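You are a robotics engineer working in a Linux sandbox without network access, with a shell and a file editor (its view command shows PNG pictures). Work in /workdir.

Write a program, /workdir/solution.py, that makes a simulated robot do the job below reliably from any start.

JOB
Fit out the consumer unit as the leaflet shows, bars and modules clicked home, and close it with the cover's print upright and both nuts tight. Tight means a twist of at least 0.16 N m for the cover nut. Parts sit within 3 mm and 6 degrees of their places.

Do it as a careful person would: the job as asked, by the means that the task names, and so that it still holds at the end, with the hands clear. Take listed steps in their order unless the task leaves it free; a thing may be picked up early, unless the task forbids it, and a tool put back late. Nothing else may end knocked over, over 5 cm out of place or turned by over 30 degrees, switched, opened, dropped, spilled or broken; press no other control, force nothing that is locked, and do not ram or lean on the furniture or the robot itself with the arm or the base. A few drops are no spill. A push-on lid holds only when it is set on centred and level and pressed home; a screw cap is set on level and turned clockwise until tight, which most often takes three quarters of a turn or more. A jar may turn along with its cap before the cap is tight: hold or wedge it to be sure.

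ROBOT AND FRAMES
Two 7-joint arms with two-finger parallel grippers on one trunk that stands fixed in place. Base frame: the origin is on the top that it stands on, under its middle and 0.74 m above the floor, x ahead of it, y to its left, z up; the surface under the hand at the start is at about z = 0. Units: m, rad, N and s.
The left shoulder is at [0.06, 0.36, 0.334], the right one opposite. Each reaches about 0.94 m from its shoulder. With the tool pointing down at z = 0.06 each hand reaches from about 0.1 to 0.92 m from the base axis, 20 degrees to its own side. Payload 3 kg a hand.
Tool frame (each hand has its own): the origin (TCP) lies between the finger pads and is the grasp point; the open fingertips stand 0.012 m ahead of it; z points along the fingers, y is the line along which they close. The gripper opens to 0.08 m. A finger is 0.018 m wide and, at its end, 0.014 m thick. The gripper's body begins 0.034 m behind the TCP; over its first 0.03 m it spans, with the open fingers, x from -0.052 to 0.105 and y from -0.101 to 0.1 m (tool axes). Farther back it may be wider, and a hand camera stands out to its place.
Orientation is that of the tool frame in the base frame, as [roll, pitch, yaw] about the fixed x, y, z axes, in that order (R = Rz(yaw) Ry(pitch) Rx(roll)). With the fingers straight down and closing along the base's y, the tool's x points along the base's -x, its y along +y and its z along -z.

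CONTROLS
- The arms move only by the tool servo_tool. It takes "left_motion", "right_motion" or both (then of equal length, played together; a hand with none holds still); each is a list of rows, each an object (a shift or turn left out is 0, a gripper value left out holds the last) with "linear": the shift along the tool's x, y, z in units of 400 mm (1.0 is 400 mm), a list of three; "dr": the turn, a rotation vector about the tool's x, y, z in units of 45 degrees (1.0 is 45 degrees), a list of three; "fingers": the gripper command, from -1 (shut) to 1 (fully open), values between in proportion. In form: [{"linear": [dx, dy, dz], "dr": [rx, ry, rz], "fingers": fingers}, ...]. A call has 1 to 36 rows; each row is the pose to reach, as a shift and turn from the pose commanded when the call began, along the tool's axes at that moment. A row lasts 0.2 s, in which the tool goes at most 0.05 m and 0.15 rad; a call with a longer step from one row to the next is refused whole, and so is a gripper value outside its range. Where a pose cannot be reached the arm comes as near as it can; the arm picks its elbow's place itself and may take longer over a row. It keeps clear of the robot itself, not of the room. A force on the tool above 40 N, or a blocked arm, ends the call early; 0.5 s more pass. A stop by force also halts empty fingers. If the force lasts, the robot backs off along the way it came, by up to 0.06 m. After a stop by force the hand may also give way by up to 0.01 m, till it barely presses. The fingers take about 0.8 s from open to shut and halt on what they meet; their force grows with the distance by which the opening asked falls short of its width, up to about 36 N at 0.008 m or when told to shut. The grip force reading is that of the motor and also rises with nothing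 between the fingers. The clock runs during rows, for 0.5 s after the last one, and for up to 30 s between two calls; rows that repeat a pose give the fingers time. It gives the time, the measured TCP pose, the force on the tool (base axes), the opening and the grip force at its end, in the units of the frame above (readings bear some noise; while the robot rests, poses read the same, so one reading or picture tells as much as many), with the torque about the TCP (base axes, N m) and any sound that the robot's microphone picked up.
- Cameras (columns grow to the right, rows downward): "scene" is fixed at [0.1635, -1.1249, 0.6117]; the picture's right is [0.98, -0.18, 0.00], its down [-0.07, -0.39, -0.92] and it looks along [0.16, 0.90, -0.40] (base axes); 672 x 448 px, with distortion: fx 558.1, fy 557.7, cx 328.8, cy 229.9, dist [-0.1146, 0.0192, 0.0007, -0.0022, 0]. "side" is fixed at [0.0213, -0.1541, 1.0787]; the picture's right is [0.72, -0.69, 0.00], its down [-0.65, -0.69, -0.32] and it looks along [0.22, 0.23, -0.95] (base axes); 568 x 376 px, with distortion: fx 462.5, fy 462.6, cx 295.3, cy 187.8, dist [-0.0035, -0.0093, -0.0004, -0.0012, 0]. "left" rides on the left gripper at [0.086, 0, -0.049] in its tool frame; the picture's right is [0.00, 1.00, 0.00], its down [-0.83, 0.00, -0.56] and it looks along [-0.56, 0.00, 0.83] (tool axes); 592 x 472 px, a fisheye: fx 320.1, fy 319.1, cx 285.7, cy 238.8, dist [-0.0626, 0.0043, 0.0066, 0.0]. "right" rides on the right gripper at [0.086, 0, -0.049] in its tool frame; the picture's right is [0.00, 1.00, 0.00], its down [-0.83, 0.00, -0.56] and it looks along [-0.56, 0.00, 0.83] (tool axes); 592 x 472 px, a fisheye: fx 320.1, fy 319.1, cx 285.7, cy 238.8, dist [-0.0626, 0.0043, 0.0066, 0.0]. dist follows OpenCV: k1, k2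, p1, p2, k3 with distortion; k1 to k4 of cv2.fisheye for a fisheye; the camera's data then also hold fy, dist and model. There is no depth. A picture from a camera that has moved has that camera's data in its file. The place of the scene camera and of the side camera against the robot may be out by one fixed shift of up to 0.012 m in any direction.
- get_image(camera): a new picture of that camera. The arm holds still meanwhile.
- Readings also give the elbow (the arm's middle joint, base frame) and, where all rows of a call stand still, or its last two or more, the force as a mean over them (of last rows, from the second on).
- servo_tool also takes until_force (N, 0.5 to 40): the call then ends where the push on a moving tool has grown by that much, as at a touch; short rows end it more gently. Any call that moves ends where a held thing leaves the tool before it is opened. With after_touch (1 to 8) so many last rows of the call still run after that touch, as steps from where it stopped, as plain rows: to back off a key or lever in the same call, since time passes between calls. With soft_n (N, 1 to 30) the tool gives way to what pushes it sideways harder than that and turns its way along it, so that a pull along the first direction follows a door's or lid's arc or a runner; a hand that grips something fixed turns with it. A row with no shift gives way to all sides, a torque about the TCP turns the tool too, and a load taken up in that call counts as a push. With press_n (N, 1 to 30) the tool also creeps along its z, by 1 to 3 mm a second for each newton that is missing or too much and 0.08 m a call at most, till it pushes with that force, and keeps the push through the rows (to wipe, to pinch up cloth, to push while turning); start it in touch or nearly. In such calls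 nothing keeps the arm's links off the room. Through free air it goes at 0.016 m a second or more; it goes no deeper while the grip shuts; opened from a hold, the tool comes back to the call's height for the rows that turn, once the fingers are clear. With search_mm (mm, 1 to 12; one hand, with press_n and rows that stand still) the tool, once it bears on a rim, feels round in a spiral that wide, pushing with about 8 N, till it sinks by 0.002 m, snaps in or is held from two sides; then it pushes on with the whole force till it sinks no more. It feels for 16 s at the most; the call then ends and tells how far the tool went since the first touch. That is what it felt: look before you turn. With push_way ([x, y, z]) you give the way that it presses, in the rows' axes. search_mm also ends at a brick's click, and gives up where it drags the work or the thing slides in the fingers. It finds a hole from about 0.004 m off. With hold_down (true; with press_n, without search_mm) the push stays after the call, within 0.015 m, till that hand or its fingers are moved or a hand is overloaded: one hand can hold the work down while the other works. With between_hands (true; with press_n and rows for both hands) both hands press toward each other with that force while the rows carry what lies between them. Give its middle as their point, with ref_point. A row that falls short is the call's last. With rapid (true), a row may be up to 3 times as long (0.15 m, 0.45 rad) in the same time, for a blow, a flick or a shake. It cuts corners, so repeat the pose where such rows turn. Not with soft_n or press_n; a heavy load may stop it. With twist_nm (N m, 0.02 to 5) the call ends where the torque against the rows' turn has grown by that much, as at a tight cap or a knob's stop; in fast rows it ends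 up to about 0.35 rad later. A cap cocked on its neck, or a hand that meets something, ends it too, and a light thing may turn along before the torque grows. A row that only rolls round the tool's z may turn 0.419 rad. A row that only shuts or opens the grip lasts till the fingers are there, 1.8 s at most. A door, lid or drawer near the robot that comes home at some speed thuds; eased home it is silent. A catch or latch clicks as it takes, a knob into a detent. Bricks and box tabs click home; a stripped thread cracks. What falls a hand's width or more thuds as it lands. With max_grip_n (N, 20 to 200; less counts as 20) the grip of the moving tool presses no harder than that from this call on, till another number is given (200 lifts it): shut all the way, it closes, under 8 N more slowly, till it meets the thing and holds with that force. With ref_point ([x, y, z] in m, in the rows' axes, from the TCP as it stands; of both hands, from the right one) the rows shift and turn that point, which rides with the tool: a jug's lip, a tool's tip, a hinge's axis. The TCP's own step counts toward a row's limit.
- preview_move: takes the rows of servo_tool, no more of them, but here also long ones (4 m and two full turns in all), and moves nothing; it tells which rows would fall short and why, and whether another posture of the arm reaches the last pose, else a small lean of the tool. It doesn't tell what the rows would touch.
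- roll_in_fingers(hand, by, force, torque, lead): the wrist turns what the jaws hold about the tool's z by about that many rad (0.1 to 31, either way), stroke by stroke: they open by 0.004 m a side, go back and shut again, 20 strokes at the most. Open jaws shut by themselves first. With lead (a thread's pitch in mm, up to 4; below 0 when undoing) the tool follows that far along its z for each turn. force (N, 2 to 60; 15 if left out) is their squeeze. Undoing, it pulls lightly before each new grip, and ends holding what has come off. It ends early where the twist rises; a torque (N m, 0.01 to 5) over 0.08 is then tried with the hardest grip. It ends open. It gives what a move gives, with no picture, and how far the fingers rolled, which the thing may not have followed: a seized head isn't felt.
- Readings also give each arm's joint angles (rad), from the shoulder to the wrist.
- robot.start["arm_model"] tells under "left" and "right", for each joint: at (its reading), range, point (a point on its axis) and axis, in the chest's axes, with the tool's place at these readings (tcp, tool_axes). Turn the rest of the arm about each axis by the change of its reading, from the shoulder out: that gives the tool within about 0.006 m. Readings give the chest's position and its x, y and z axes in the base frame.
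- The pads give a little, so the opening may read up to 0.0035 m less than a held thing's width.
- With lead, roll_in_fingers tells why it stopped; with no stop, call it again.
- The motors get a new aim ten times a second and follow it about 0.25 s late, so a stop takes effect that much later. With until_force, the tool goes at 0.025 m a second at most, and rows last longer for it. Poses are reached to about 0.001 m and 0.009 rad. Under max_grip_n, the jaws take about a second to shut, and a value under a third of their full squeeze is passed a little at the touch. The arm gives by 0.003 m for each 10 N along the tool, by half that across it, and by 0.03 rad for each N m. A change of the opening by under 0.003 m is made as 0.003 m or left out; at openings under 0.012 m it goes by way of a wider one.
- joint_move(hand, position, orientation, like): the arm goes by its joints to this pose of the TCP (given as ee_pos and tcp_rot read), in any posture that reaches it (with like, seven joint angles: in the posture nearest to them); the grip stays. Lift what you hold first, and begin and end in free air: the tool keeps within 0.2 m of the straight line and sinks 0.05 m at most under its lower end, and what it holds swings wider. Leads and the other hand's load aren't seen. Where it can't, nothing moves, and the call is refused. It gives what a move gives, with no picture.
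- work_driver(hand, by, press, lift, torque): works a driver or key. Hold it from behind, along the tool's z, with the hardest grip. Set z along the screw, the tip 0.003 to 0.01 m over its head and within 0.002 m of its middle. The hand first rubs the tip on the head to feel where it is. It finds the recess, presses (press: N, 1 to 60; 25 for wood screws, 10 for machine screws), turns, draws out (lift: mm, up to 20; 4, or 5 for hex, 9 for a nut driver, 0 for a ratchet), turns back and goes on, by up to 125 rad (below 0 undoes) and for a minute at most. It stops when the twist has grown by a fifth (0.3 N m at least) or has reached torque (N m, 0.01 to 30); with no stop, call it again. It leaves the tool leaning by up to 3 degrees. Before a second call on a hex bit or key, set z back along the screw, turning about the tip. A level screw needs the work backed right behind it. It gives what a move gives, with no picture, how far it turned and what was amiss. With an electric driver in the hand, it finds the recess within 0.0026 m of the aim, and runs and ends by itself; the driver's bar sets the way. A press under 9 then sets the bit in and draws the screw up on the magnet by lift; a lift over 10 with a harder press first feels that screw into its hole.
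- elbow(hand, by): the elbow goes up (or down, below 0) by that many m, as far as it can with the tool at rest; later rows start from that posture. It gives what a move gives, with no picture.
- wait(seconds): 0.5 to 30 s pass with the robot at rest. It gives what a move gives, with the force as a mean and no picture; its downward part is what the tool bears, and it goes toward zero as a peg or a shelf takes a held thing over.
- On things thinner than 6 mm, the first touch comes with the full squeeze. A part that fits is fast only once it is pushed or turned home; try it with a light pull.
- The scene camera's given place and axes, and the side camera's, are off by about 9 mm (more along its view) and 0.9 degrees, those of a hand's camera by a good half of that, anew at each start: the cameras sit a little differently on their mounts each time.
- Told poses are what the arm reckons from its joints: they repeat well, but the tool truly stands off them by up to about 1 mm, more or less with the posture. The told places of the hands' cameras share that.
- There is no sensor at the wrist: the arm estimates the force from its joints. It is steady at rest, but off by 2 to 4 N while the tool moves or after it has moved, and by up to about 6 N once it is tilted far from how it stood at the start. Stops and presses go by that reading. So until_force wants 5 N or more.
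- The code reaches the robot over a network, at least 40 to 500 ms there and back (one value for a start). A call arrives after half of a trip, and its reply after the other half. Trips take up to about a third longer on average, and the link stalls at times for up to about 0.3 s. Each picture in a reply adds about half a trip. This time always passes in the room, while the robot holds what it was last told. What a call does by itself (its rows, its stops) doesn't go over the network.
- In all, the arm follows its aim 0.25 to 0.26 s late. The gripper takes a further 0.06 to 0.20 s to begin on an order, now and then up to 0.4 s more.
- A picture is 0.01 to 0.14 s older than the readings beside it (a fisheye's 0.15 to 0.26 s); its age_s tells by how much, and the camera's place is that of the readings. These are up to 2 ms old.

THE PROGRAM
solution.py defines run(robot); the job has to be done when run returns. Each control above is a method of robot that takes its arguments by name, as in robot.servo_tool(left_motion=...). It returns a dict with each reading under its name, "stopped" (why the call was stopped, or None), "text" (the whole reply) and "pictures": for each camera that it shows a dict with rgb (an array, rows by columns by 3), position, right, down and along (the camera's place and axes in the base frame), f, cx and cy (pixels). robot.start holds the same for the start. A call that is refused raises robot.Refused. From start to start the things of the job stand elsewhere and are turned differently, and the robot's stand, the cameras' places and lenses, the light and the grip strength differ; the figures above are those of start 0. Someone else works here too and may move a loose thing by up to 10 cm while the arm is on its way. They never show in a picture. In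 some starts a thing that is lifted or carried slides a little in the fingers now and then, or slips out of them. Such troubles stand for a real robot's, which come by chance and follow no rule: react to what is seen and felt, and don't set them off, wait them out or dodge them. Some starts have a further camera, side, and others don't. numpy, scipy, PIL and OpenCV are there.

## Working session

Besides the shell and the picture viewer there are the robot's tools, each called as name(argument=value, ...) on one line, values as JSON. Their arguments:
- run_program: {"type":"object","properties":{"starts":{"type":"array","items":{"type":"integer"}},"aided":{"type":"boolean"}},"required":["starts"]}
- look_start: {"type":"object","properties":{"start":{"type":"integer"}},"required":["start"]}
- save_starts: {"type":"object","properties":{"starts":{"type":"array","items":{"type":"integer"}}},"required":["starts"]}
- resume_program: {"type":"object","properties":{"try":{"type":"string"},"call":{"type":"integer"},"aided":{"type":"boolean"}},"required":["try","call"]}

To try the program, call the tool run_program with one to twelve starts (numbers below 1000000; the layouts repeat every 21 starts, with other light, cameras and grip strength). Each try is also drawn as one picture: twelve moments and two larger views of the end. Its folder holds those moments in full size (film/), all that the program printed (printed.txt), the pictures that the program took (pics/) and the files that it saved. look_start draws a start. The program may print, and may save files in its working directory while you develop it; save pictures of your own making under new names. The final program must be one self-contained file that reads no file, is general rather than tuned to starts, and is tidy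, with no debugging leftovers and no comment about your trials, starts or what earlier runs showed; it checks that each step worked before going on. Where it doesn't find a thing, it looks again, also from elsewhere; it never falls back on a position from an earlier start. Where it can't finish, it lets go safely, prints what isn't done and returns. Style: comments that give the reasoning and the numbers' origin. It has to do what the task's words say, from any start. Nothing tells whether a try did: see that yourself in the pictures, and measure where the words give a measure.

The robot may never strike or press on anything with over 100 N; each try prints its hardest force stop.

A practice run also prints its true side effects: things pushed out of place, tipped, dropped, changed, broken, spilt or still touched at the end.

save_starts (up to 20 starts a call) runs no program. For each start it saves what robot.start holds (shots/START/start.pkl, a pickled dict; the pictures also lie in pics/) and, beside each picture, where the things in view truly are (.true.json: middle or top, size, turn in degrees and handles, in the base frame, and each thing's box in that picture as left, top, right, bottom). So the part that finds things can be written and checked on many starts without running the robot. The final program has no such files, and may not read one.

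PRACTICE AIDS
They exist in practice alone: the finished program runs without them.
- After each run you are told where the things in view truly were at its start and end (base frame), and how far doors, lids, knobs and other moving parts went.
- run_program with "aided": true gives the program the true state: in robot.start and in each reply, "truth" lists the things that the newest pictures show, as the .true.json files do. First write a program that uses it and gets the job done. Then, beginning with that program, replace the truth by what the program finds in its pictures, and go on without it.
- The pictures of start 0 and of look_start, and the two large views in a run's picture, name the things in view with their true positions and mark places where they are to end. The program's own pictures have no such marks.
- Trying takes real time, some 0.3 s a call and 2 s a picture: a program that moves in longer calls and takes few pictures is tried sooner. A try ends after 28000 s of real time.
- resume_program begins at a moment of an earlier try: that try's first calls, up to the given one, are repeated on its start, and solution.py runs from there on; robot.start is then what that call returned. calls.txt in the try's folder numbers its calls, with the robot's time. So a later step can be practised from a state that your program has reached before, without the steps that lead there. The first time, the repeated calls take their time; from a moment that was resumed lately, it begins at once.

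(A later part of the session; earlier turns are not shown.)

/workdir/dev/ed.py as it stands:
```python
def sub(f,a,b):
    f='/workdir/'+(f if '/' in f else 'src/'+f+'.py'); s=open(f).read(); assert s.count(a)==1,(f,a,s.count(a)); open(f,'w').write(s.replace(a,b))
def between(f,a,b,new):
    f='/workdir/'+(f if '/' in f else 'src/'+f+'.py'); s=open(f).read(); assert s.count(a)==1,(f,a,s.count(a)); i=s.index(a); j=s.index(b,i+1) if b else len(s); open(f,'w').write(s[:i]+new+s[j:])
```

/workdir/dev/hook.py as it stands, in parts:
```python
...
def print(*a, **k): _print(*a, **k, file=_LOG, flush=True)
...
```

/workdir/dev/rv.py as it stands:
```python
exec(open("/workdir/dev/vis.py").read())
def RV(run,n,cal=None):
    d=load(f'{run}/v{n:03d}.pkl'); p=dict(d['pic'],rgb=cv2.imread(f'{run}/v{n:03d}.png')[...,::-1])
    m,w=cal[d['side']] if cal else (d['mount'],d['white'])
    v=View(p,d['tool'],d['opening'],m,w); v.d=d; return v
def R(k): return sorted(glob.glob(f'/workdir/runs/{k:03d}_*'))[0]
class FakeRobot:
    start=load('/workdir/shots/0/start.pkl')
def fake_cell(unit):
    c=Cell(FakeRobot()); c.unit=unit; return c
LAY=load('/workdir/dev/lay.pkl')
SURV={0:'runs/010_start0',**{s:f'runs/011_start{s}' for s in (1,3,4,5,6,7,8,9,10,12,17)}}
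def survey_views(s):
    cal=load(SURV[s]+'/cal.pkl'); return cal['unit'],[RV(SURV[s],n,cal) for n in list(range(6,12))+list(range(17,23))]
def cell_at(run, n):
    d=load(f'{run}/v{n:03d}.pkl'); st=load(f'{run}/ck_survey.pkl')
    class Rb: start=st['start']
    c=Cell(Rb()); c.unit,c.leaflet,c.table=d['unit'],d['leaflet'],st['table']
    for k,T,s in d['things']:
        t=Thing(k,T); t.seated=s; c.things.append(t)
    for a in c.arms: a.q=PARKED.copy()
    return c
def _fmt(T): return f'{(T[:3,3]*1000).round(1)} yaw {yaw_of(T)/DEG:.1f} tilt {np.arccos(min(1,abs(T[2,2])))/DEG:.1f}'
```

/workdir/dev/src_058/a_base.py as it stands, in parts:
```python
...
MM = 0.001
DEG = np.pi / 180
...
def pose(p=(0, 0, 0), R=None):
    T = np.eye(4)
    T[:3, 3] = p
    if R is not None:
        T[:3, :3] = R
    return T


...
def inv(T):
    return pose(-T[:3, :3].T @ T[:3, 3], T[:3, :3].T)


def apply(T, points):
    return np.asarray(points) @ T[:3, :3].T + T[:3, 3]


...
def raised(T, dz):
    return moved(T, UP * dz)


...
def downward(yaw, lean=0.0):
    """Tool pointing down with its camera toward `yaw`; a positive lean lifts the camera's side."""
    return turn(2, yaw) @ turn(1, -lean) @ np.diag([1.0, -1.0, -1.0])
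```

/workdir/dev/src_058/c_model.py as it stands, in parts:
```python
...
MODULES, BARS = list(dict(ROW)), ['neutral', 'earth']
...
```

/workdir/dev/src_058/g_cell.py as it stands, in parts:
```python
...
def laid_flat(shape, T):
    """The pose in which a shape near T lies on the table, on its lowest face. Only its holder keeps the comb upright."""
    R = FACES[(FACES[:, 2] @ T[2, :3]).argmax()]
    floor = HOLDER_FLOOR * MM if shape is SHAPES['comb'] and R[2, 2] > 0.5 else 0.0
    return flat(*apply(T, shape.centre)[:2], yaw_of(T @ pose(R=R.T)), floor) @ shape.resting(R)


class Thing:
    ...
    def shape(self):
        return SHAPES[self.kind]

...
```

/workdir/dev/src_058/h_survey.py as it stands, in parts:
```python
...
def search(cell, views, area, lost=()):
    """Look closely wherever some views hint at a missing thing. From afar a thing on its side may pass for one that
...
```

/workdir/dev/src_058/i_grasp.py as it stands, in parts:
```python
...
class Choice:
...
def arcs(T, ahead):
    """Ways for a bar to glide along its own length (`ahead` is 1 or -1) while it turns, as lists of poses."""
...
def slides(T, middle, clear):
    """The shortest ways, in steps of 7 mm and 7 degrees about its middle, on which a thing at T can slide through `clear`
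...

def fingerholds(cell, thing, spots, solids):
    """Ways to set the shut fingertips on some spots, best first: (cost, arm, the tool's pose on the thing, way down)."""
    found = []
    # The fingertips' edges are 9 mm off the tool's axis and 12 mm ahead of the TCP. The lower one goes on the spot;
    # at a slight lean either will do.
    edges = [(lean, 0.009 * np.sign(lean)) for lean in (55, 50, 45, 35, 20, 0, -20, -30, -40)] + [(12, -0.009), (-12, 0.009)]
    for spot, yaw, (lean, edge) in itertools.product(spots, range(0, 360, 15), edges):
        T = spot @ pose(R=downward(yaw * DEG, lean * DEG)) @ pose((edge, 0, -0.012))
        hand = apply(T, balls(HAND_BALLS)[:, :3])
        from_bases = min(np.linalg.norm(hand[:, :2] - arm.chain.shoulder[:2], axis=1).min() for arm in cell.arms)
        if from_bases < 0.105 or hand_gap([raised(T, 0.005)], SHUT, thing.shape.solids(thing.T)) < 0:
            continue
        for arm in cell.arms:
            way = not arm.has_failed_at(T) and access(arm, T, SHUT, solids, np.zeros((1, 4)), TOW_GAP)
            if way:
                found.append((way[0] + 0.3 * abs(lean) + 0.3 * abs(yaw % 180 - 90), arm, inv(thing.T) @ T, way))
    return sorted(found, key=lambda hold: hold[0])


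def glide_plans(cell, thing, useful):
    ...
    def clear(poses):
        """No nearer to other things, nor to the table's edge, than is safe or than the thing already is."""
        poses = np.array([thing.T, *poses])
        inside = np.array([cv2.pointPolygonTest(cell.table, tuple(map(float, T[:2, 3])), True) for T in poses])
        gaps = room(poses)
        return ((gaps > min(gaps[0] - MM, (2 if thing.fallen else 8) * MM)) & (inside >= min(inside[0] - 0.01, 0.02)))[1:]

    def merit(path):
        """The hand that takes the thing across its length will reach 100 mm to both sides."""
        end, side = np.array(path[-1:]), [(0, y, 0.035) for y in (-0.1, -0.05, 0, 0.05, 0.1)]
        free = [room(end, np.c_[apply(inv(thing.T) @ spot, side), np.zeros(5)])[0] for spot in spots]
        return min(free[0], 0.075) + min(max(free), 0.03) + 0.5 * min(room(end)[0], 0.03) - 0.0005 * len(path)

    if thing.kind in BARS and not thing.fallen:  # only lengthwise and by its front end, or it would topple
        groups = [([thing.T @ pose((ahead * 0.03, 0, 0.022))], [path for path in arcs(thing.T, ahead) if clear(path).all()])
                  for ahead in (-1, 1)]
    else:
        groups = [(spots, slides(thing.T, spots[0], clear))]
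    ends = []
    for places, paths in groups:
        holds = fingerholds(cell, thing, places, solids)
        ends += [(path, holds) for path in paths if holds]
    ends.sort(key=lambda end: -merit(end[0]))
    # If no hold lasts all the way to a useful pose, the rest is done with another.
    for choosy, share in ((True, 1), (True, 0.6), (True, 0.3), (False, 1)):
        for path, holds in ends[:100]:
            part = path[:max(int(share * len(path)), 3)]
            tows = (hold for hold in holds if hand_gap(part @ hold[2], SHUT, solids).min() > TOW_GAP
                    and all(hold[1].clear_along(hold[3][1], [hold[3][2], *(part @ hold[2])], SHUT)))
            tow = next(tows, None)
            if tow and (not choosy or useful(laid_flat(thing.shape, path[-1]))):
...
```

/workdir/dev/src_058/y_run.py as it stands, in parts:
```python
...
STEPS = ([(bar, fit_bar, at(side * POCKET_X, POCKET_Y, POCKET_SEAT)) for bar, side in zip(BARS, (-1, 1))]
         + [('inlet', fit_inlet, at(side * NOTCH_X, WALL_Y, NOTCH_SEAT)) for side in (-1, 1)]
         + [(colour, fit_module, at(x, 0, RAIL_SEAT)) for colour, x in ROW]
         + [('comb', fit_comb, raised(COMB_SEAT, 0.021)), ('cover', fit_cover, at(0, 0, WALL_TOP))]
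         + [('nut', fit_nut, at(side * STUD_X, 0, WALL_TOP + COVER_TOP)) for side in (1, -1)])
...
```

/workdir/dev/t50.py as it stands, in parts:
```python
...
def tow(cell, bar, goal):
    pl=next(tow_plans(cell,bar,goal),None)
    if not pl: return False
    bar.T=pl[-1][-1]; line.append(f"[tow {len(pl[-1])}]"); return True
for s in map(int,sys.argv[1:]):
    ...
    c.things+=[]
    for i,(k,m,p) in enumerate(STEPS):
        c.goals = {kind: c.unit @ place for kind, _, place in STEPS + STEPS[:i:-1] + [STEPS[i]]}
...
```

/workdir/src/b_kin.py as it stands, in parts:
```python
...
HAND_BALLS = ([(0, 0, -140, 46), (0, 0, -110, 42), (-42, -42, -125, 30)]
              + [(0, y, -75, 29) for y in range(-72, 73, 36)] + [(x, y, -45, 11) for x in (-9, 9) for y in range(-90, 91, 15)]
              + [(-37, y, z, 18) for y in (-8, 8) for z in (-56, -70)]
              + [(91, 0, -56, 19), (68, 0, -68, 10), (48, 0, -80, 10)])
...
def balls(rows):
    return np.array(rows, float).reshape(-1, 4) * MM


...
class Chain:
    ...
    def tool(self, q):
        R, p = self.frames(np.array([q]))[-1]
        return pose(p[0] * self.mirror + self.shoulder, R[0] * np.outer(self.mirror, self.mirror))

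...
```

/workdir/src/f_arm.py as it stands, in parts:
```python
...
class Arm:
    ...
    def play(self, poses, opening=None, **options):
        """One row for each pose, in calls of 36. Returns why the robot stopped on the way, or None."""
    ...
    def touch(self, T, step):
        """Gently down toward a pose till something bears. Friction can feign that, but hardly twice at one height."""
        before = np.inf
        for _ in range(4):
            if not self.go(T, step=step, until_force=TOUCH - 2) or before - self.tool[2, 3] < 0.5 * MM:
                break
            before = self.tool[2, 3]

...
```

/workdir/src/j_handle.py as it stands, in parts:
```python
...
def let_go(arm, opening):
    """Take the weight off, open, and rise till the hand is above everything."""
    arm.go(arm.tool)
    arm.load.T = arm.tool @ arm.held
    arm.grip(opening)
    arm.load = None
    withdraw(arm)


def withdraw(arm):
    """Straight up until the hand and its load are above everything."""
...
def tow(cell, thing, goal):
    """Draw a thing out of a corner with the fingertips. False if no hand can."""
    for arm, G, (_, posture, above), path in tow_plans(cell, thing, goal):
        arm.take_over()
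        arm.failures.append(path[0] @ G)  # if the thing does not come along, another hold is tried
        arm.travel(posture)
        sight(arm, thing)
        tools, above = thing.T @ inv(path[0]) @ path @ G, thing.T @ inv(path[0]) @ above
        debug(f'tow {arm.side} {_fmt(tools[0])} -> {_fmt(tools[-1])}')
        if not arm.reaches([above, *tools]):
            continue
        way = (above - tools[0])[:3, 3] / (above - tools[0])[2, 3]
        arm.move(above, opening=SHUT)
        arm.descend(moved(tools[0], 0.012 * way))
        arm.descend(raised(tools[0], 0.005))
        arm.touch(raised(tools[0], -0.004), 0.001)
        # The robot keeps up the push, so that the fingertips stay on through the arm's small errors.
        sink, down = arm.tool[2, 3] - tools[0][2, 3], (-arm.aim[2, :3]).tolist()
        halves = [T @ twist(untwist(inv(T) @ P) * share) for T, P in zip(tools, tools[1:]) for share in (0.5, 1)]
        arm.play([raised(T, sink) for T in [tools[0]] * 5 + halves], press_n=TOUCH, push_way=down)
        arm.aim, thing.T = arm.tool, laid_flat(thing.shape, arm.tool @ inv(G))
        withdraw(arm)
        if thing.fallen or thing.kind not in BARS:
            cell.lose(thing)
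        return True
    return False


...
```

run_program(starts=[1018,1015,1014,12,3,0], aided=true)

```text
start 1018: the program ran to its end; ended at 411 s after 205 calls; force stops 0; side effects: none; picture: runs/060_start1018/film.png
truly, at the start (base frame, m): cable inlet middle [0.164, 0.101, 0.012], turned -59.0 degrees; cable inlet middle [0.216, 0.039, 0.012], turned -79.0 degrees; comb busbar middle [0.485, -0.22, 0.015], turned -90.0 degrees; consumer unit cover middle [0.381, 0.398, 0.028], turned -90.0 degrees; neutral bar middle [0.178, 0.227, 0.011], turned -122.0 degrees; earth bar middle [0.261, 0.371, 0.011], turned -97.0 degrees; red main switch middle [0.382, -0.303, 0.037], turned -86.0 degrees; yellow trip switch middle [0.378, -0.172, 0.037], turned -85.0 degrees; purple marked breaker middle [0.153, -0.196, 0.037], turned -69.0 degrees; blue marked breaker middle [0.21, -0.111, 0.037], turned -75.0 degrees; blue marked breaker middle [0.269, -0.299, 0.037], turned -110.0 degrees; black marked breaker middle [0.268, -0.161, 0.037], turned -88.0 degrees; green marked breaker middle [0.285, -0.419, 0.037], turned -55.0 degrees; green marked breaker middle [0.27, -0.233, 0.037], turned -74.0 degrees; stair timer module middle [0.38, -0.248, 0.035], turned -81.0 degrees; blank module middle [0.401, -0.356, 0.033], turned -89.0 degrees
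truly, at the end (base frame, m): cable inlet middle [0.164, 0.101, 0.012], turned -59.0 degrees; cable inlet middle [0.216, 0.039, 0.012], turned -79.0 degrees; comb busbar middle [0.485, -0.22, 0.015], turned -90.0 degrees; consumer unit cover middle [0.381, 0.398, 0.028], turned -90.0 degrees; neutral bar middle [0.422, 0.11, 0.036], turned -90.0 degrees; earth bar middle [0.422, -0.01, 0.036], turned -90.0 degrees; red main switch middle [0.382, -0.303, 0.037], turned -86.0 degrees; yellow trip switch middle [0.378, -0.172, 0.037], turned -85.0 degrees; purple marked breaker middle [0.153, -0.196, 0.037], turned -69.0 degrees; blue marked breaker middle [0.21, -0.111, 0.037], turned -75.0 degrees; blue marked breaker middle [0.269, -0.299, 0.037], turned -110.0 degrees; black marked breaker middle [0.268, -0.161, 0.037], turned -88.0 degrees; green marked breaker middle [0.285, -0.419, 0.037], turned -55.0 degrees; green marked breaker middle [0.27, -0.233, 0.037], turned -74.0 degrees; stair timer module middle [0.38, -0.248, 0.035], turned -81.0 degrees; blank module middle [0.401, -0.356, 0.033], turned -89.0 degrees
done

start 1015: the program ran to its end; ended at 4708 s after 2486 calls; force stops 2, the hardest at 53 N; side effects: none; picture: runs/060_start1015/film.png
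truly, at the start (base frame, m): cable inlet middle [0.165, 0.02, 0.012], turned -55.0 degrees; cable inlet middle [0.211, 0.028, 0.012], turned -93.0 degrees; comb busbar middle [0.485, -0.22, 0.015], turned -90.0 degrees; consumer unit cover middle [0.391, 0.407, 0.028], turned -87.0 degrees; neutral bar middle [0.257, 0.255, 0.011], turned -105.0 degrees; earth bar middle [0.173, 0.373, 0.011], turned -80.0 degrees; red main switch middle [0.386, -0.303, 0.037], turned -86.0 degrees; yellow trip switch middle [0.394, -0.146, 0.037], turned -67.0 degrees; purple marked breaker middle [0.226, -0.309, 0.037], turned -93.0 degrees; blue marked breaker middle [0.195, -0.093, 0.037], turned -121.0 degrees; blue marked breaker middle [0.285, -0.349, 0.037], turned -89.0 degrees; black marked breaker middle [0.146, -0.228, 0.037], turned -110.0 degrees; green marked breaker middle [0.251, -0.397, 0.037], turned -95.0 degrees; green marked breaker middle [0.25, -0.205, 0.037], turned -85.0 degrees; stair timer module middle [0.406, -0.249, 0.035], turned -76.0 degrees; blank module middle [0.408, -0.355, 0.033], turned -91.0 degrees
truly, at the end (base frame, m): cable inlet middle [0.165, 0.02, 0.012], turned -55.0 degrees; cable inlet middle [0.211, 0.028, 0.012], turned -93.0 degrees; comb busbar middle [0.485, -0.22, 0.015], turned -90.0 degrees; consumer unit cover middle [0.442, 0.44, 0.028], turned -87.0 degrees; neutral bar middle [0.422, 0.11, 0.036], turned -90.0 degrees; earth bar middle [0.171, 0.368, 0.011], turned -82.0 degrees; red main switch middle [0.386, -0.303, 0.037], turned -86.0 degrees; yellow trip switch middle [0.394, -0.146, 0.037], turned -67.0 degrees; purple marked breaker middle [0.226, -0.309, 0.037], turned -93.0 degrees; blue marked breaker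 middle [0.195, -0.093, 0.037], turned -121.0 degrees; blue marked breaker middle [0.285, -0.349, 0.037], turned -89.0 degrees; black marked breaker middle [0.146, -0.228, 0.037], turned -110.0 degrees; green marked breaker middle [0.251, -0.397, 0.037], turned -95.0 degrees; green marked breaker middle [0.25, -0.205, 0.037], turned -85.0 degrees; stair timer module middle [0.406, -0.249, 0.035], turned -76.0 degrees; blank module middle [0.408, -0.355, 0.033], turned -91.0 degrees
gave up the earth could not be fitted

start 1014: the program ran to its end; ended at 566 s after 240 calls; force stops 0; side effects: none; picture: runs/060_start1014/film.png
truly, at the start (base frame, m): cable inlet middle [0.165, 0.042, 0.012], turned -95.0 degrees; cable inlet middle [0.221, 0.144, 0.012], turned -112.0 degrees; comb busbar middle [0.485, -0.17, 0.015], turned -90.0 degrees; consumer unit cover middle [0.4, 0.431, 0.028], turned -93.0 degrees; neutral bar middle [0.254, 0.352, 0.011], turned -118.0 degrees; earth bar middle [0.188, 0.44, 0.011], turned -101.0 degrees; red main switch middle [0.378, -0.241, 0.037], turned -78.0 degrees; yellow trip switch middle [0.379, -0.099, 0.037], turned -101.0 degrees; purple marked breaker middle [0.143, -0.126, 0.037], turned -57.0 degrees; blue marked breaker middle [0.272, -0.078, 0.037], turned -110.0 degrees; blue marked breaker middle [0.193, -0.288, 0.037], turned -111.0 degrees; black marked breaker middle [0.25, -0.219, 0.037], turned -118.0 degrees; green marked breaker middle [0.281, -0.366, 0.037], turned -88.0 degrees; green marked breaker middle [0.269, -0.149, 0.037], turned -96.0 degrees; stair timer module middle [0.386, -0.156, 0.035], turned -88.0 degrees; blank module middle [0.302, -0.299, 0.033], turned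 -100.0 degrees
truly, at the end (base frame, m): cable inlet middle [0.165, 0.042, 0.012], turned -95.0 degrees; cable inlet middle [0.221, 0.144, 0.012], turned -112.0 degrees; comb busbar middle [0.485, -0.17, 0.015], turned -90.0 degrees; consumer unit cover middle [0.4, 0.431, 0.028], turned -93.0 degrees; neutral bar middle [0.422, 0.16, 0.036], turned -90.0 degrees; earth bar middle [0.422, 0.04, 0.036], turned -90.0 degrees; red main switch middle [0.378, -0.241, 0.037], turned -78.0 degrees; yellow trip switch middle [0.379, -0.099, 0.037], turned -101.0 degrees; purple marked breaker middle [0.143, -0.126, 0.037], turned -57.0 degrees; blue marked breaker middle [0.272, -0.078, 0.037], turned -110.0 degrees; blue marked breaker middle [0.193, -0.288, 0.037], turned -111.0 degrees; black marked breaker middle [0.25, -0.219, 0.037], turned -118.0 degrees; green marked breaker middle [0.281, -0.366, 0.037], turned -88.0 degrees; green marked breaker middle [0.269, -0.149, 0.037], turned -96.0 degrees; stair timer module middle [0.386, -0.156, 0.035], turned -88.0 degrees; blank module middle [0.302, -0.299, 0.033], turned -100.0 degrees
done

start 12: the program ran to its end; ended at 722 s after 403 calls; force stops 0; side effects: none; picture: runs/060_start12/film.png
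truly, at the start (base frame, m): cable inlet middle [0.227, 0.107, 0.012], turned -86.0 degrees; cable inlet middle [0.188, 0.078, 0.012], turned -63.0 degrees; comb busbar middle [0.485, -0.17, 0.015], turned -90.0 degrees; consumer unit cover middle [0.392, 0.427, 0.028], turned -96.0 degrees; neutral bar middle [0.262, 0.378, 0.011], turned -84.0 degrees; earth bar middle [0.176, 0.402, 0.011], turned -96.0 degrees; red main switch middle [0.379, -0.242, 0.037], turned -78.0 degrees; yellow trip switch middle [0.4, -0.1, 0.037], turned -84.0 degrees; purple marked breaker middle [0.156, -0.212, 0.037], turned -74.0 degrees; blue marked breaker middle [0.256, -0.08, 0.037], turned -108.0 degrees; blue marked breaker middle [0.275, -0.292, 0.037], turned -107.0 degrees; black marked breaker middle [0.153, -0.141, 0.037], turned -74.0 degrees; green marked breaker middle [0.259, -0.358, 0.037], turned -71.0 degrees; green marked breaker middle [0.261, -0.151, 0.037], turned -82.0 degrees; stair timer module middle [0.394, -0.182, 0.035], turned -92.0 degrees; blank module middle [0.388, -0.304, 0.033], turned -86.0 degrees
truly, at the end (base frame, m): cable inlet middle [0.227, 0.107, 0.012], turned -86.0 degrees; cable inlet middle [0.188, 0.078, 0.012], turned -63.0 degrees; comb busbar middle [0.485, -0.17, 0.015], turned -90.0 degrees; consumer unit cover middle [0.392, 0.427, 0.028], turned -96.0 degrees; neutral bar middle [0.422, 0.16, 0.036], turned 90.0 degrees; earth bar middle [0.422, 0.04, 0.036], turned -90.0 degrees; red main switch middle [0.379, -0.242, 0.037], turned -78.0 degrees; yellow trip switch middle [0.4, -0.1, 0.037], turned -84.0 degrees; purple marked breaker middle [0.156, -0.212, 0.037], turned -74.0 degrees; blue marked breaker middle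 [0.256, -0.08, 0.037], turned -108.0 degrees; blue marked breaker middle [0.275, -0.292, 0.037], turned -107.0 degrees; black marked breaker middle [0.153, -0.141, 0.037], turned -74.0 degrees; green marked breaker middle [0.259, -0.358, 0.037], turned -71.0 degrees; green marked breaker middle [0.261, -0.151, 0.037], turned -82.0 degrees; stair timer module middle [0.394, -0.182, 0.035], turned -92.0 degrees; blank module middle [0.388, -0.304, 0.033], turned -86.0 degrees
done

start 3: the program ran to its end; ended at 675 s after 443 calls; force stops 0; side effects: none; picture: runs/060_start3/film.png
truly, at the start (base frame, m): cable inlet middle [0.191, 0.037, 0.012], turned -68.0 degrees; cable inlet middle [0.235, -0.021, 0.012], turned -76.0 degrees; comb busbar middle [0.485, -0.22, 0.015], turned -90.0 degrees; consumer unit cover middle [0.39, 0.39, 0.028], turned -89.0 degrees; neutral bar middle [0.17, 0.193, 0.011], turned -102.0 degrees; earth bar middle [0.201, 0.446, 0.011], turned -102.0 degrees; red main switch middle [0.385, -0.306, 0.037], turned -91.0 degrees; yellow trip switch middle [0.374, -0.155, 0.037], turned -91.0 degrees; purple marked breaker middle [0.28, -0.302, 0.037], turned -94.0 degrees; blue marked breaker middle [0.268, -0.13, 0.037], turned -105.0 degrees; blue marked breaker middle [0.152, -0.238, 0.037], turned -103.0 degrees; black marked breaker middle [0.257, -0.253, 0.037], turned -91.0 degrees; green marked breaker middle [0.286, -0.398, 0.037], turned -120.0 degrees; green marked breaker middle [0.236, -0.18, 0.037], turned -86.0 degrees; stair timer module middle [0.405, -0.222, 0.035], turned -86.0 degrees; blank module middle [0.385, -0.356, 0.033], turned -86.0 degrees
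truly, at the end (base frame, m): cable inlet middle [0.191, 0.037, 0.012], turned -68.0 degrees; cable inlet middle [0.235, -0.021, 0.012], turned -76.0 degrees; comb busbar middle [0.485, -0.22, 0.015], turned -90.0 degrees; consumer unit cover middle [0.39, 0.39, 0.028], turned -89.0 degrees; neutral bar middle [0.422, 0.11, 0.036], turned -90.0 degrees; earth bar middle [0.422, -0.01, 0.036], turned -90.0 degrees; red main switch middle [0.385, -0.306, 0.037], turned -91.0 degrees; yellow trip switch middle [0.374, -0.155, 0.037], turned -91.0 degrees; purple marked breaker middle [0.28, -0.302, 0.037], turned -94.0 degrees; blue marked breaker middle [0.268, -0.13, 0.037], turned -105.0 degrees; blue marked breaker middle [0.152, -0.238, 0.037], turned -103.0 degrees; black marked breaker middle [0.257, -0.253, 0.037], turned -91.0 degrees; green marked breaker middle [0.286, -0.398, 0.037], turned -120.0 degrees; green marked breaker middle [0.236, -0.18, 0.037], turned -86.0 degrees; stair timer module middle [0.405, -0.222, 0.035], turned -86.0 degrees; blank module middle [0.385, -0.356, 0.033], turned -86.0 degrees
done

start 0: the program ran to its end; ended at 408 s after 195 calls; force stops 0; side effects: none; picture: runs/060_start0/film.png
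truly, at the start (base frame, m): cable inlet middle [0.166, 0.137, 0.012], turned -92.0 degrees; cable inlet middle [0.208, 0.014, 0.012], turned -101.0 degrees; comb busbar middle [0.485, -0.17, 0.015], turned -90.0 degrees; consumer unit cover middle [0.396, 0.43, 0.028], turned -83.0 degrees; neutral bar middle [0.164, 0.264, 0.011], turned -122.0 degrees; earth bar middle [0.252, 0.406, 0.011], turned -110.0 degrees; red main switch middle [0.376, -0.231, 0.037], turned -92.0 degrees; yellow trip switch middle [0.394, -0.103, 0.037], turned -107.0 degrees; purple marked breaker middle [0.251, -0.254, 0.037], turned -94.0 degrees; blue marked breaker middle [0.224, -0.096, 0.037], turned -100.0 degrees; blue marked breaker middle [0.137, -0.246, 0.037], turned -113.0 degrees; black marked breaker middle [0.259, -0.199, 0.037], turned -97.0 degrees; green marked breaker middle [0.25, -0.321, 0.037], turned -65.0 degrees; green marked breaker middle [0.282, -0.149, 0.037], turned -80.0 degrees; stair timer module middle [0.393, -0.168, 0.035], turned -98.0 degrees; blank module middle [0.402, -0.306, 0.033], turned -99.0 degrees
truly, at the end (base frame, m): cable inlet middle [0.166, 0.137, 0.012], turned -92.0 degrees; cable inlet middle [0.208, 0.014, 0.012], turned -101.0 degrees; comb busbar middle [0.485, -0.17, 0.015], turned -90.0 degrees; consumer unit cover middle [0.396, 0.43, 0.028], turned -83.0 degrees; neutral bar middle [0.422, 0.16, 0.036], turned -90.0 degrees; earth bar middle [0.422, 0.04, 0.036], turned -90.0 degrees; red main switch middle [0.376, -0.231, 0.037], turned -92.0 degrees; yellow trip switch middle [0.394, -0.103, 0.037], turned -107.0 degrees; purple marked breaker middle [0.251, -0.254, 0.037], turned -94.0 degrees; blue marked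 breaker middle [0.224, -0.096, 0.037], turned -100.0 degrees; blue marked breaker middle [0.137, -0.246, 0.037], turned -113.0 degrees; black marked breaker middle [0.259, -0.199, 0.037], turned -97.0 degrees; green marked breaker middle [0.25, -0.321, 0.037], turned -65.0 degrees; green marked breaker middle [0.282, -0.149, 0.037], turned -80.0 degrees; stair timer module middle [0.393, -0.168, 0.035], turned -98.0 degrees; blank module middle [0.402, -0.306, 0.033], turned -99.0 degrees
done
```

```bash
cd /workdir; cat > dev/tows.sh <<'E'
#!/bin/bash
grep -e '  tow ' -e '^[a-z]' -e sight -e ' w0.0' -e '  choice' -e '  turn' -e '  shift' -e 'passed its' $1/log.txt | grep -v 'touch$' | sed 's/^ *//; s/\(v[0-9]* *\)\{2,\}/v.. /; s/the force on the tool//' | cut -c1-118 | head -${2:-40}
E
chmod +x dev/tows.sh; dev/tows.sh runs/060_start1015 45; echo; dev/tows.sh runs/060_start12 30; echo;  dev/tows.sh runs/060_start3 30
```

```text
choice right cost 21 q [ 1.1  0.5  0.1  1.8 -0.1  0.8  0. ] [257.5 254.5  16.7] yaw -104.8 tilt 0.0 
v23   sight neutral 0.98 -1.8 0.0 0.0 0 -0 2
v26   sight earth 1.00 -0.1 0.8 0.0 0 -0 2
tow left [183.6 342.6  36.2] yaw 175.3 tilt 55.0 -> [205.3 321.   36.2] yaw -162.2 tilt 55.0 
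v27   sight earth 0.32 -7.4 -14.5 -0.0 -0 0 -385
earth: the earth is no longer in its place
v80   sight earth 1.00 0.6 0.2 -0.0 0 -0 -1
tow right [183.6 342.5  36.2] yaw 175.4 tilt 55.0 -> [235.4 271.1  36.2] yaw -154.6 tilt 55.0 
[634] servo r 228.9 277.5 16.0 F -1 4 6 w0.0  
choice right cost 40 q [ 1.   0.6  0.3  1.8  0.   0.5 -1. ] [206.7 299.8  18.4] yaw -52.8 tilt 15.0 
v81   sight earth 0.14 -2.8 -4.1 -0.0 -0 -0 -59
earth: the earth is no longer in its place
v92   sight earth 0.91 0.3 -2.1 -0.0 -0 -0 2
tow left [181.3 340.3  36.1] yaw 159.3 tilt 55.0 -> [247.  281.4  36. ] yaw -155.6 tilt 55.0 
[741] servo l 246.4 281.0 16.2 F -2 3 5 w0.0  
choice right cost 36 q [ 0.9  0.6  0.4  1.8  0.   0.7 -1.3] [217.9 296.8  18.4] yaw -35.9 tilt 15.0 
v93   sight earth 0.13 -14.1 7.9 0.0 0 0 22
earth: the earth is no longer in its place
earth: no hand can get at the earth
v177   sight earth 0.94 1.0 -0.9 -0.0 -0 -0 -1
tow left [181.2 341.5  36.1] yaw 174.4 tilt 55.0 -> [246.1 282.6  36.1] yaw -140.6 tilt 55.0 
choice right cost 36 q [ 1.   0.7  0.4  1.8  0.   0.7 -1.3] [217.8 297.6  18.4] yaw -35.6 tilt 15.0 
v178   sight earth 0.14 -12.5 6.8 -0.0 0 -0 23
earth: the earth is no longer in its place
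v189   sight earth 1.00 -1.5 0.6 0.0 -0 0 4
tow left [183.3 336.9  36.1] yaw 161.1 tilt 55.0 -> [250.7 280.2  36.1] yaw -153.9 tilt 55.0 
choice right cost 36 q [ 0.9  0.7  0.4  1.8  0.   0.7 -1.3] [221.4 295.2  18.4] yaw -33.8 tilt 15.0 
v190   sight earth 0.12 13.1 -4.4 0.0 0 -0 -71
earth: the earth is no longer in its place
v201   sight earth 1.00 -0.1 -0.5 0.0 0 -0 3
tow right [183.1 338.5  36.1] yaw 161.1 tilt 55.0 -> [250.5 281.7  36.1] yaw -153.9 tilt 55.0 
v202   sight earth 1.00 0.0 -0.1 0.0 0 -0 0
tow right [183.2 339.6  36.1] yaw 176.1 tilt 55.0 -> [222.8 295.6  36.1] yaw -153.9 tilt 55.0 
v203   sight earth 1.00 0.0 0.0 0.0 0 -0 -0
tow right [183.2 339.6  36.2] yaw 176.1 tilt 55.0 -> [207.8 296.8  36.2] yaw -167.3 tilt 55.0 
[1570] servo r 207.9 298.8 16.0 F -3 5 7 w0.0  
v204   sight earth 0.69 -21.0 -3.1 0.0 0 -0 -326
tow left [185.2 311.4  36.6] yaw 174.4 tilt 50.0 -> [223.5 265.6  36.6] yaw -155.6 tilt 50.0 
[1608] servo l 197.8 278.2 18.3 F -1 2 1 w0.0   passed its limit at 53 N (the readings are from 
v205   sight earth 0.63 -21.5 11.3 -0.0 0 -0 -362
tow left [187.2 296.9  36.6] yaw 174.1 tilt 50.0 -> [225.3 250.8  36.6] yaw -155.9 tilt 50.0 
[1634] servo l 201.9 258.4 22.5 F 1 3 0 w0.0   passed its limit at 48 N (the readings are from 
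choice right cost 47 q [ 1.1  0.6  0.3  2.   0.   0.5 -0.8] [185.1 282.4  18.4] yaw -61.0 tilt 15.0 
v206   sight earth 0.25 -17.0 12.1 0.0 0 -0 -209
earth: the earth is no longer in its place

v22   sight neutral 0.73 0.6 0.5 -0.1 -0 0 -1
tow left [258.9 407.1  34. ] yaw 51.3 tilt 0.0 -> [249.  496.5  34. ] yaw 51.3 tilt 0.0 
choice left cost 48 q [-0.8 -0.2 -0.1  3.   0.5  0.9  0.4] [252.9 466.4  19.4] yaw -83.6 tilt 30.0 
v23   sight neutral 0.98 2.3 -0.7 0.0 0 -0 -0
v26   sight earth 0.99 -0.7 1.4 -0.0 0 0 -2
tow left [183.7 431.8  36.6] yaw 173.9 tilt 50.0 -> [230.6 469.9  36.6] yaw 128.9 tilt 50.0 
choice left cost 57 q [ 0.2 -0.3 -0.9  2.9 -0.2  1.   0.2] [205.6 453.7  19.4] yaw -141.5 tilt 30.0 
v27   sight earth 0.19 20.5 6.1 -0.0 0 0 342
earth: the earth is no longer in its place
v71   sight earth 0.94 -0.9 0.4 -0.0 0 0 7
tow left [190.7 444.6  36.6] yaw 178.5 tilt 50.0 -> [214.6 464.2  36.6] yaw 156.0 tilt 50.0 
v72   sight earth 0.64 22.6 4.5 -0.0 0 -0 347
tow left [202.7 449.2  31.9] yaw 175.6 tilt 12.0 -> [254.9 469.7  31.9] yaw 130.6 tilt 12.0 
choice left cost 44 q [-0.6 -0.2  0.   2.9 -0.   1.  -0.1] [220.4 464.6  19.4] yaw -154.3 tilt 30.0 
v73   sight earth 0.22 19.5 -7.2 -0.0 0 -0 336
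earth: the earth is no longer in its place
v79   sight earth 1.00 -1.0 -0.1 -0.0 0 0 0
tow left [206.4 467.8  36.9] yaw -121.9 tilt 35.0 -> [267.2 483.5  36.9] yaw -166.9 tilt 35.0 
[646] servo l 266.1 483.5 37.0 F -3 0 9 w0.0  
choice left cost 49 q [-1.4  0.2  0.9  2.6  2.8 -0.5  0.1] [237.2 476.6  16.5] yaw 13.4 tilt 0.0 
v80   sight earth 0.95 1.2 3.9 0.0 -0 -0 119

choice right cost 24 q [ 0.7  0.5  0.6  2.1 -0.5  0.7  0.3] [169.5 194.2  16.5] yaw -103.0 tilt 0.0 
v23   sight neutral 0.96 -1.3 0.9 0.0 0 -0 8
neutral: the right hand did not get where it was sent
neutral: the neutral does not go in
choice right cost 14 q [ 1.3  0.3  0.   2.3 -0.   0.6 -0.3] [200.  150.   16.5] yaw -90.1 tilt 0.0 
v29   sight neutral 0.96 0.3 0.4 -0.1 0 -0 -2
v32   sight earth 0.90 1.4 0.9 0.0 0 -0 -2
tow left [197.6 416.3  36.9] yaw -176.7 tilt 45.0 -> [223.  240.6  36.9] yaw -146.7 tilt 45.0 
v33   sight earth 0.89 0.1 -0.0 -0.0 0 -0 0
tow left [197.6 416.2  36.9] yaw -176.7 tilt 45.0 -> [223.5 361.3  36.9] yaw -139.2 tilt 45.0 
[470] servo l 223.7 361.7 36.7 F -4 2 10 w0.0  
v34   sight earth 1.00 -0.2 -0.6 0.0 0 -0 -8
tow right [220.6 360.1  37. ] yaw -169.8 tilt 35.0 -> [226.3 240.8  37. ] yaw 160.2 tilt 35.0 
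[516] servo r 226.5 242.3 37.1 F -1 5 8 w0.0  
choice right cost 56 q [ 1.1  0.5  0.2  2.2  0.  -0.  -0.3] [229.5 272.   19.4] yaw -94.6 tilt 30.0 
v35   sight earth 0.98 1.5 -1.0 0.0 0 -0 4
```

```bash
cd /workdir; cat > dev/t85.py <<'E'
import glob,re,sys,collections
res=collections.defaultdict(list)
for f in sorted(glob.glob('/workdir/runs/0[3-9]*/log.txt')):
    L=open(f).read().split('\n'); run=int(f.split('/')[-2][:3])
    for i,l in enumerate(L):
        m=re.search(r'  tow (\w+) \[\s*(\S+)\s+(\S+)\s+([\d.]+)\s*\] yaw \S+ tilt (\S+)',l)
        if not m: continue
        z=None
        for k in L[i+1:i+14]:
            t=re.search(r'servo . \S+ \S+ (\S+) F (\S+ \S+ \S+).*touch',k)
            if t: z=float(t[1])-float(m[4])
            s=re.search(r'sight (earth|neutral) (\S+) (\S+)',k)
            if s:
                if z is not None: res['press' if run==60 else 'sink' if run<60 else 'new',round(float(m[5]))].append(f"{'+' if float(s[2])>0.75 and abs(float(s[3]))<10 else '-'}{m[1][0]}{z:.1f}")
                break
for k in sorted(res): print(k,' '.join(res[k][:24]))
E
python3 dev/t85.py; python3 - <<'E'
import cv2
im=cv2.imread('/workdir/runs/060_start1015/v026.png'); im2=cv2.imread('/workdir/runs/058_start1016/v045.png')
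a=cv2.resize(im2[300:440,70:230],None,fx=3.37,fy=3.37,interpolation=cv2.INTER_CUBIC)[:472]
import numpy as np
cv2.imwrite('/workdir/view/s.png',np.hstack([im,cv2.convertScaleAbs(a,alpha=1.5)]))
E
```

```text
('press', 0) +l0.6 +l0.7 +l0.3
('press', 12) +r0.3 +r1.8 +r2.1 -l0.6
('press', 20) +r0.8
('press', 35) +r0.3 +l0.5 +r0.4
('press', 45) +l0.2
('press', 50) -l0.4 -l0.1 -l0.3
('press', 55) -l0.2 -l0.2 -r-0.2 -l0.3 -l0.3 -l0.2 -r-0.1 -l0.2 -r0.1
('sink', 12) -r1.9 -r3.1 -r2.4 -r2.7 +r2.4
('sink', 20) +r0.9 +r0.5 +r0.5 +r0.1 +l0.0 +r0.4
('sink', 30) +r0.1 +r-0.1 +r0.2
('sink', 35) +r0.2 +r0.3 -l0.1 +r0.3 +r0.0 +r0.3 +l0.3 +r0.3 +r0.0 +l0.1 +r1.1 +l0.1 +l0.3 -r1.7 +l0.1 +l0.2 +r0.4 +r0.1
('sink', 45) +l0.1 +l0.1 +l0.2 +l0.2 +l0.2 +l-0.3 +l0.4 +l0.1 +l-0.1 +l0.2 +l0.3 +r-0.1
('sink', 50) +l0.1 -l-0.2 -l0.1 -l0.6 -l0.1 -l0.0
('sink', 55) +l-0.1 -l-0.1 +l0.1 +l0.1 -l0.2 -l0.3 -r-0.3
```

View /workdir/view/s.png

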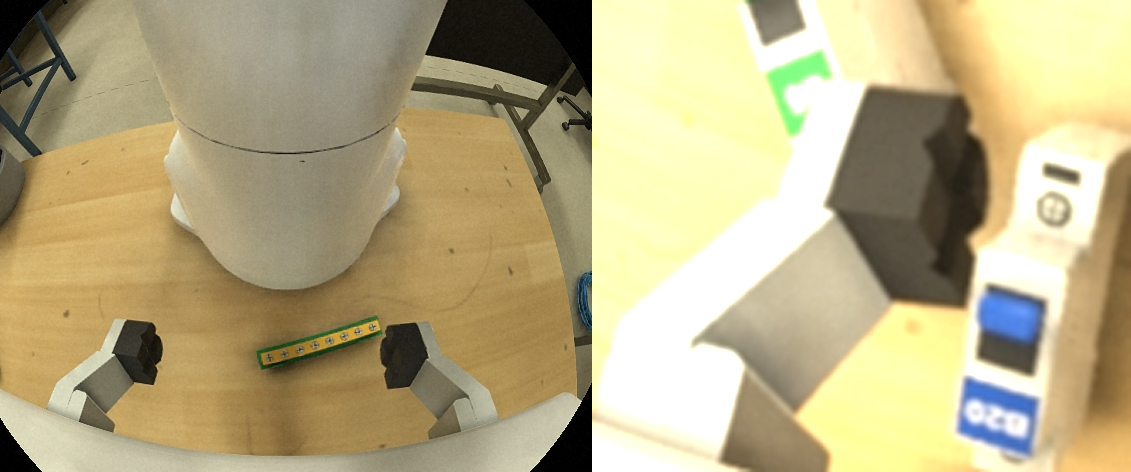

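```bash
cd /workdir; python3 - <<'E'
exec(open('/workdir/dev/ed.py').read())
between('i_grasp',"def fingerholds(","        hand = apply(T, balls(HAND_BALLS)",'''def fingerholds(cell, thing, solids, spots, yaws=range(0, 360, 15), leans=(45, 35, 20, 0, -20, -30, -40)):
    """Ways to set the shut fingertips on some spots, best first: (cost, arm, the tool's pose on the thing, way down).
    Leaning by more than 45 degrees they get no hold on a top."""
    found = []
    for spot, yaw, lean in itertools.product(spots, yaws, leans):
        # The fingertips' edges are 9 mm off the tool's axis and 12 mm ahead of the TCP. The lower one goes on the spot.
        T = spot @ pose(R=downward(yaw * DEG, lean * DEG)) @ pose((0.009 * np.sign(lean), 0, -0.012))
''')
between('i_grasp',"    if thing.kind in BARS and not thing.fallen:","    ends.sort(",'''    groups = []
    if thing.kind in BARS and not thing.fallen:
        # Only lengthwise, or it would topple: drawn by its front end, or pushed straight on from behind.
        for ahead in (-1, 1):
            paths = [path for path in arcs(thing.T, ahead) if clear(path).all()]
            front, behind = thing.T @ pose((ahead * 0.03, 0, 0.022)), thing.T @ pose((-ahead * 0.06, 0, 0))
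            groups += [(paths, fingerholds(cell, thing, solids, [front])),
                       ([path for path in paths if np.allclose(path[0][:, 0], path[-1][:, 0])],
                        fingerholds(cell, thing, solids, [raised(behind, 0.003)], (90, 270), (60, 55, 50, 45, 35, 0, -30)))]
    else:
        groups.append((slides(thing.T, spots[0], clear), fingerholds(cell, thing, solids, spots)))
    ends = [(path, holds) for paths, holds in groups for path in paths if holds]
''')
between('j_handle',"        arm.touch(raised(tools[0], -0.004), 0.001)","        withdraw(arm)\n        if thing.fallen or",'''        sink = 0.0
        if abs(G[0, 3]) < thing.shape.size[0] / 2 + 0.015:  # on top of it, not behind it
            arm.touch(raised(tools[0], -0.004), 0.001)
            # One more millimetre adds about 4 N, so that the fingertips stay on through the arm's small errors.
            sink = arm.tool[2, 3] - tools[0][2, 3] - MM
        arm.play([raised(T, sink) for T in tools], until_force=25)
        thing.T = laid_flat(thing.shape, arm.tool @ inv(G))
''')
s=open('dev/t50.py').read().replace('enumerate(STEPS):','enumerate(STEPS[:2]):').replace('f"[tow {len(pl[-1])}]"','f"[{pl[0].side[0]} {\'push\' if abs(pl[1][0,3])>0.058 else \'tow\'} {len(pl[-1])} lean {np.arccos(-pl[1][2,2].clip(-1,1))/DEG:.0f}]"')
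open('dev/t86.py','w').write(s)
E
(python3 dev/t86.py $(seq 0 9) > /tmp/a.out 2>&1 &) ; python3 dev/t86.py $(seq 10 19) > /tmp/b.out 2>&1; sleep 10; cat /tmp/a.out /tmp/b.out | sed 's/->([^)]*)/>/g'
```

```text
0 [r tow 10 lean 30] neu:l60 [l tow 10 lean 35] ear:l63 32 s
1 neu:r34 [l tow 16 lean 45] ear:r55 12 s
2 neu:l50 [r tow 19 lean 45] ear:r35 11 s
3 neu:r23 [l tow 7 lean 45] [r tow 16 lean 35] ear:r41 23 s
4 neu:r17 [r tow 16 lean 30] ear:l51 9 s
5 neu:l18 ear:r45 4 s
6 [r tow 10 lean 20] neu:r53 [l push 4 lean 45] [l tow 7 lean 45] ear:l46 41 s
Traceback (most recent call last):
  File "/workdir/dev/t86.py", line 21, in <module>
    try: a=fetch(c,k); t=a.load; a.load=None
           ~~~~~^^^^^
  File "/workdir/src/j_handle.py", line 330, in fetch
    raise Trouble(f'no hand can get at the {kind}')
Trouble: no hand can get at the earth

During handling of the above exception, another exception occurred:

Traceback (most recent call last):
  File "/workdir/dev/t86.py", line 22, in <module>
    except Trouble as e: line.append(f'FAIL {e}'); t=c.loose(k)[0]
                                                     ~~~~~~~~~~^^^
IndexError: list index out of range
10 [l tow 13 lean 0] neu:r53 [l tow 10 lean 35] ear:r43 38 s
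11 neu:r45 [l tow 7 lean 45] ear:r56 6 s
12 [l tow 10 lean 35] neu:l47 [l tow 6 lean 45] [l tow 7 lean 35] ear:l49 34 s
13 [r tow 13 lean 35] neu:r38 ear:l62 23 s
14 neu:r54 [l tow 10 lean 45] ear:r46 15 s
15 neu:r35 [l tow 10 lean 35] ear:l60 16 s
16 neu:r34 [l push 4 lean 45] [l tow 7 lean 45] ear:l54 14 s
17 neu:r58 [l tow 10 lean 45] ear:r63 6 s
18 neu:r32 [r tow 13 lean 35] ear:r17 13 s
19 neu:r29 [l tow 13 lean 0] ear:r40 10 s
```

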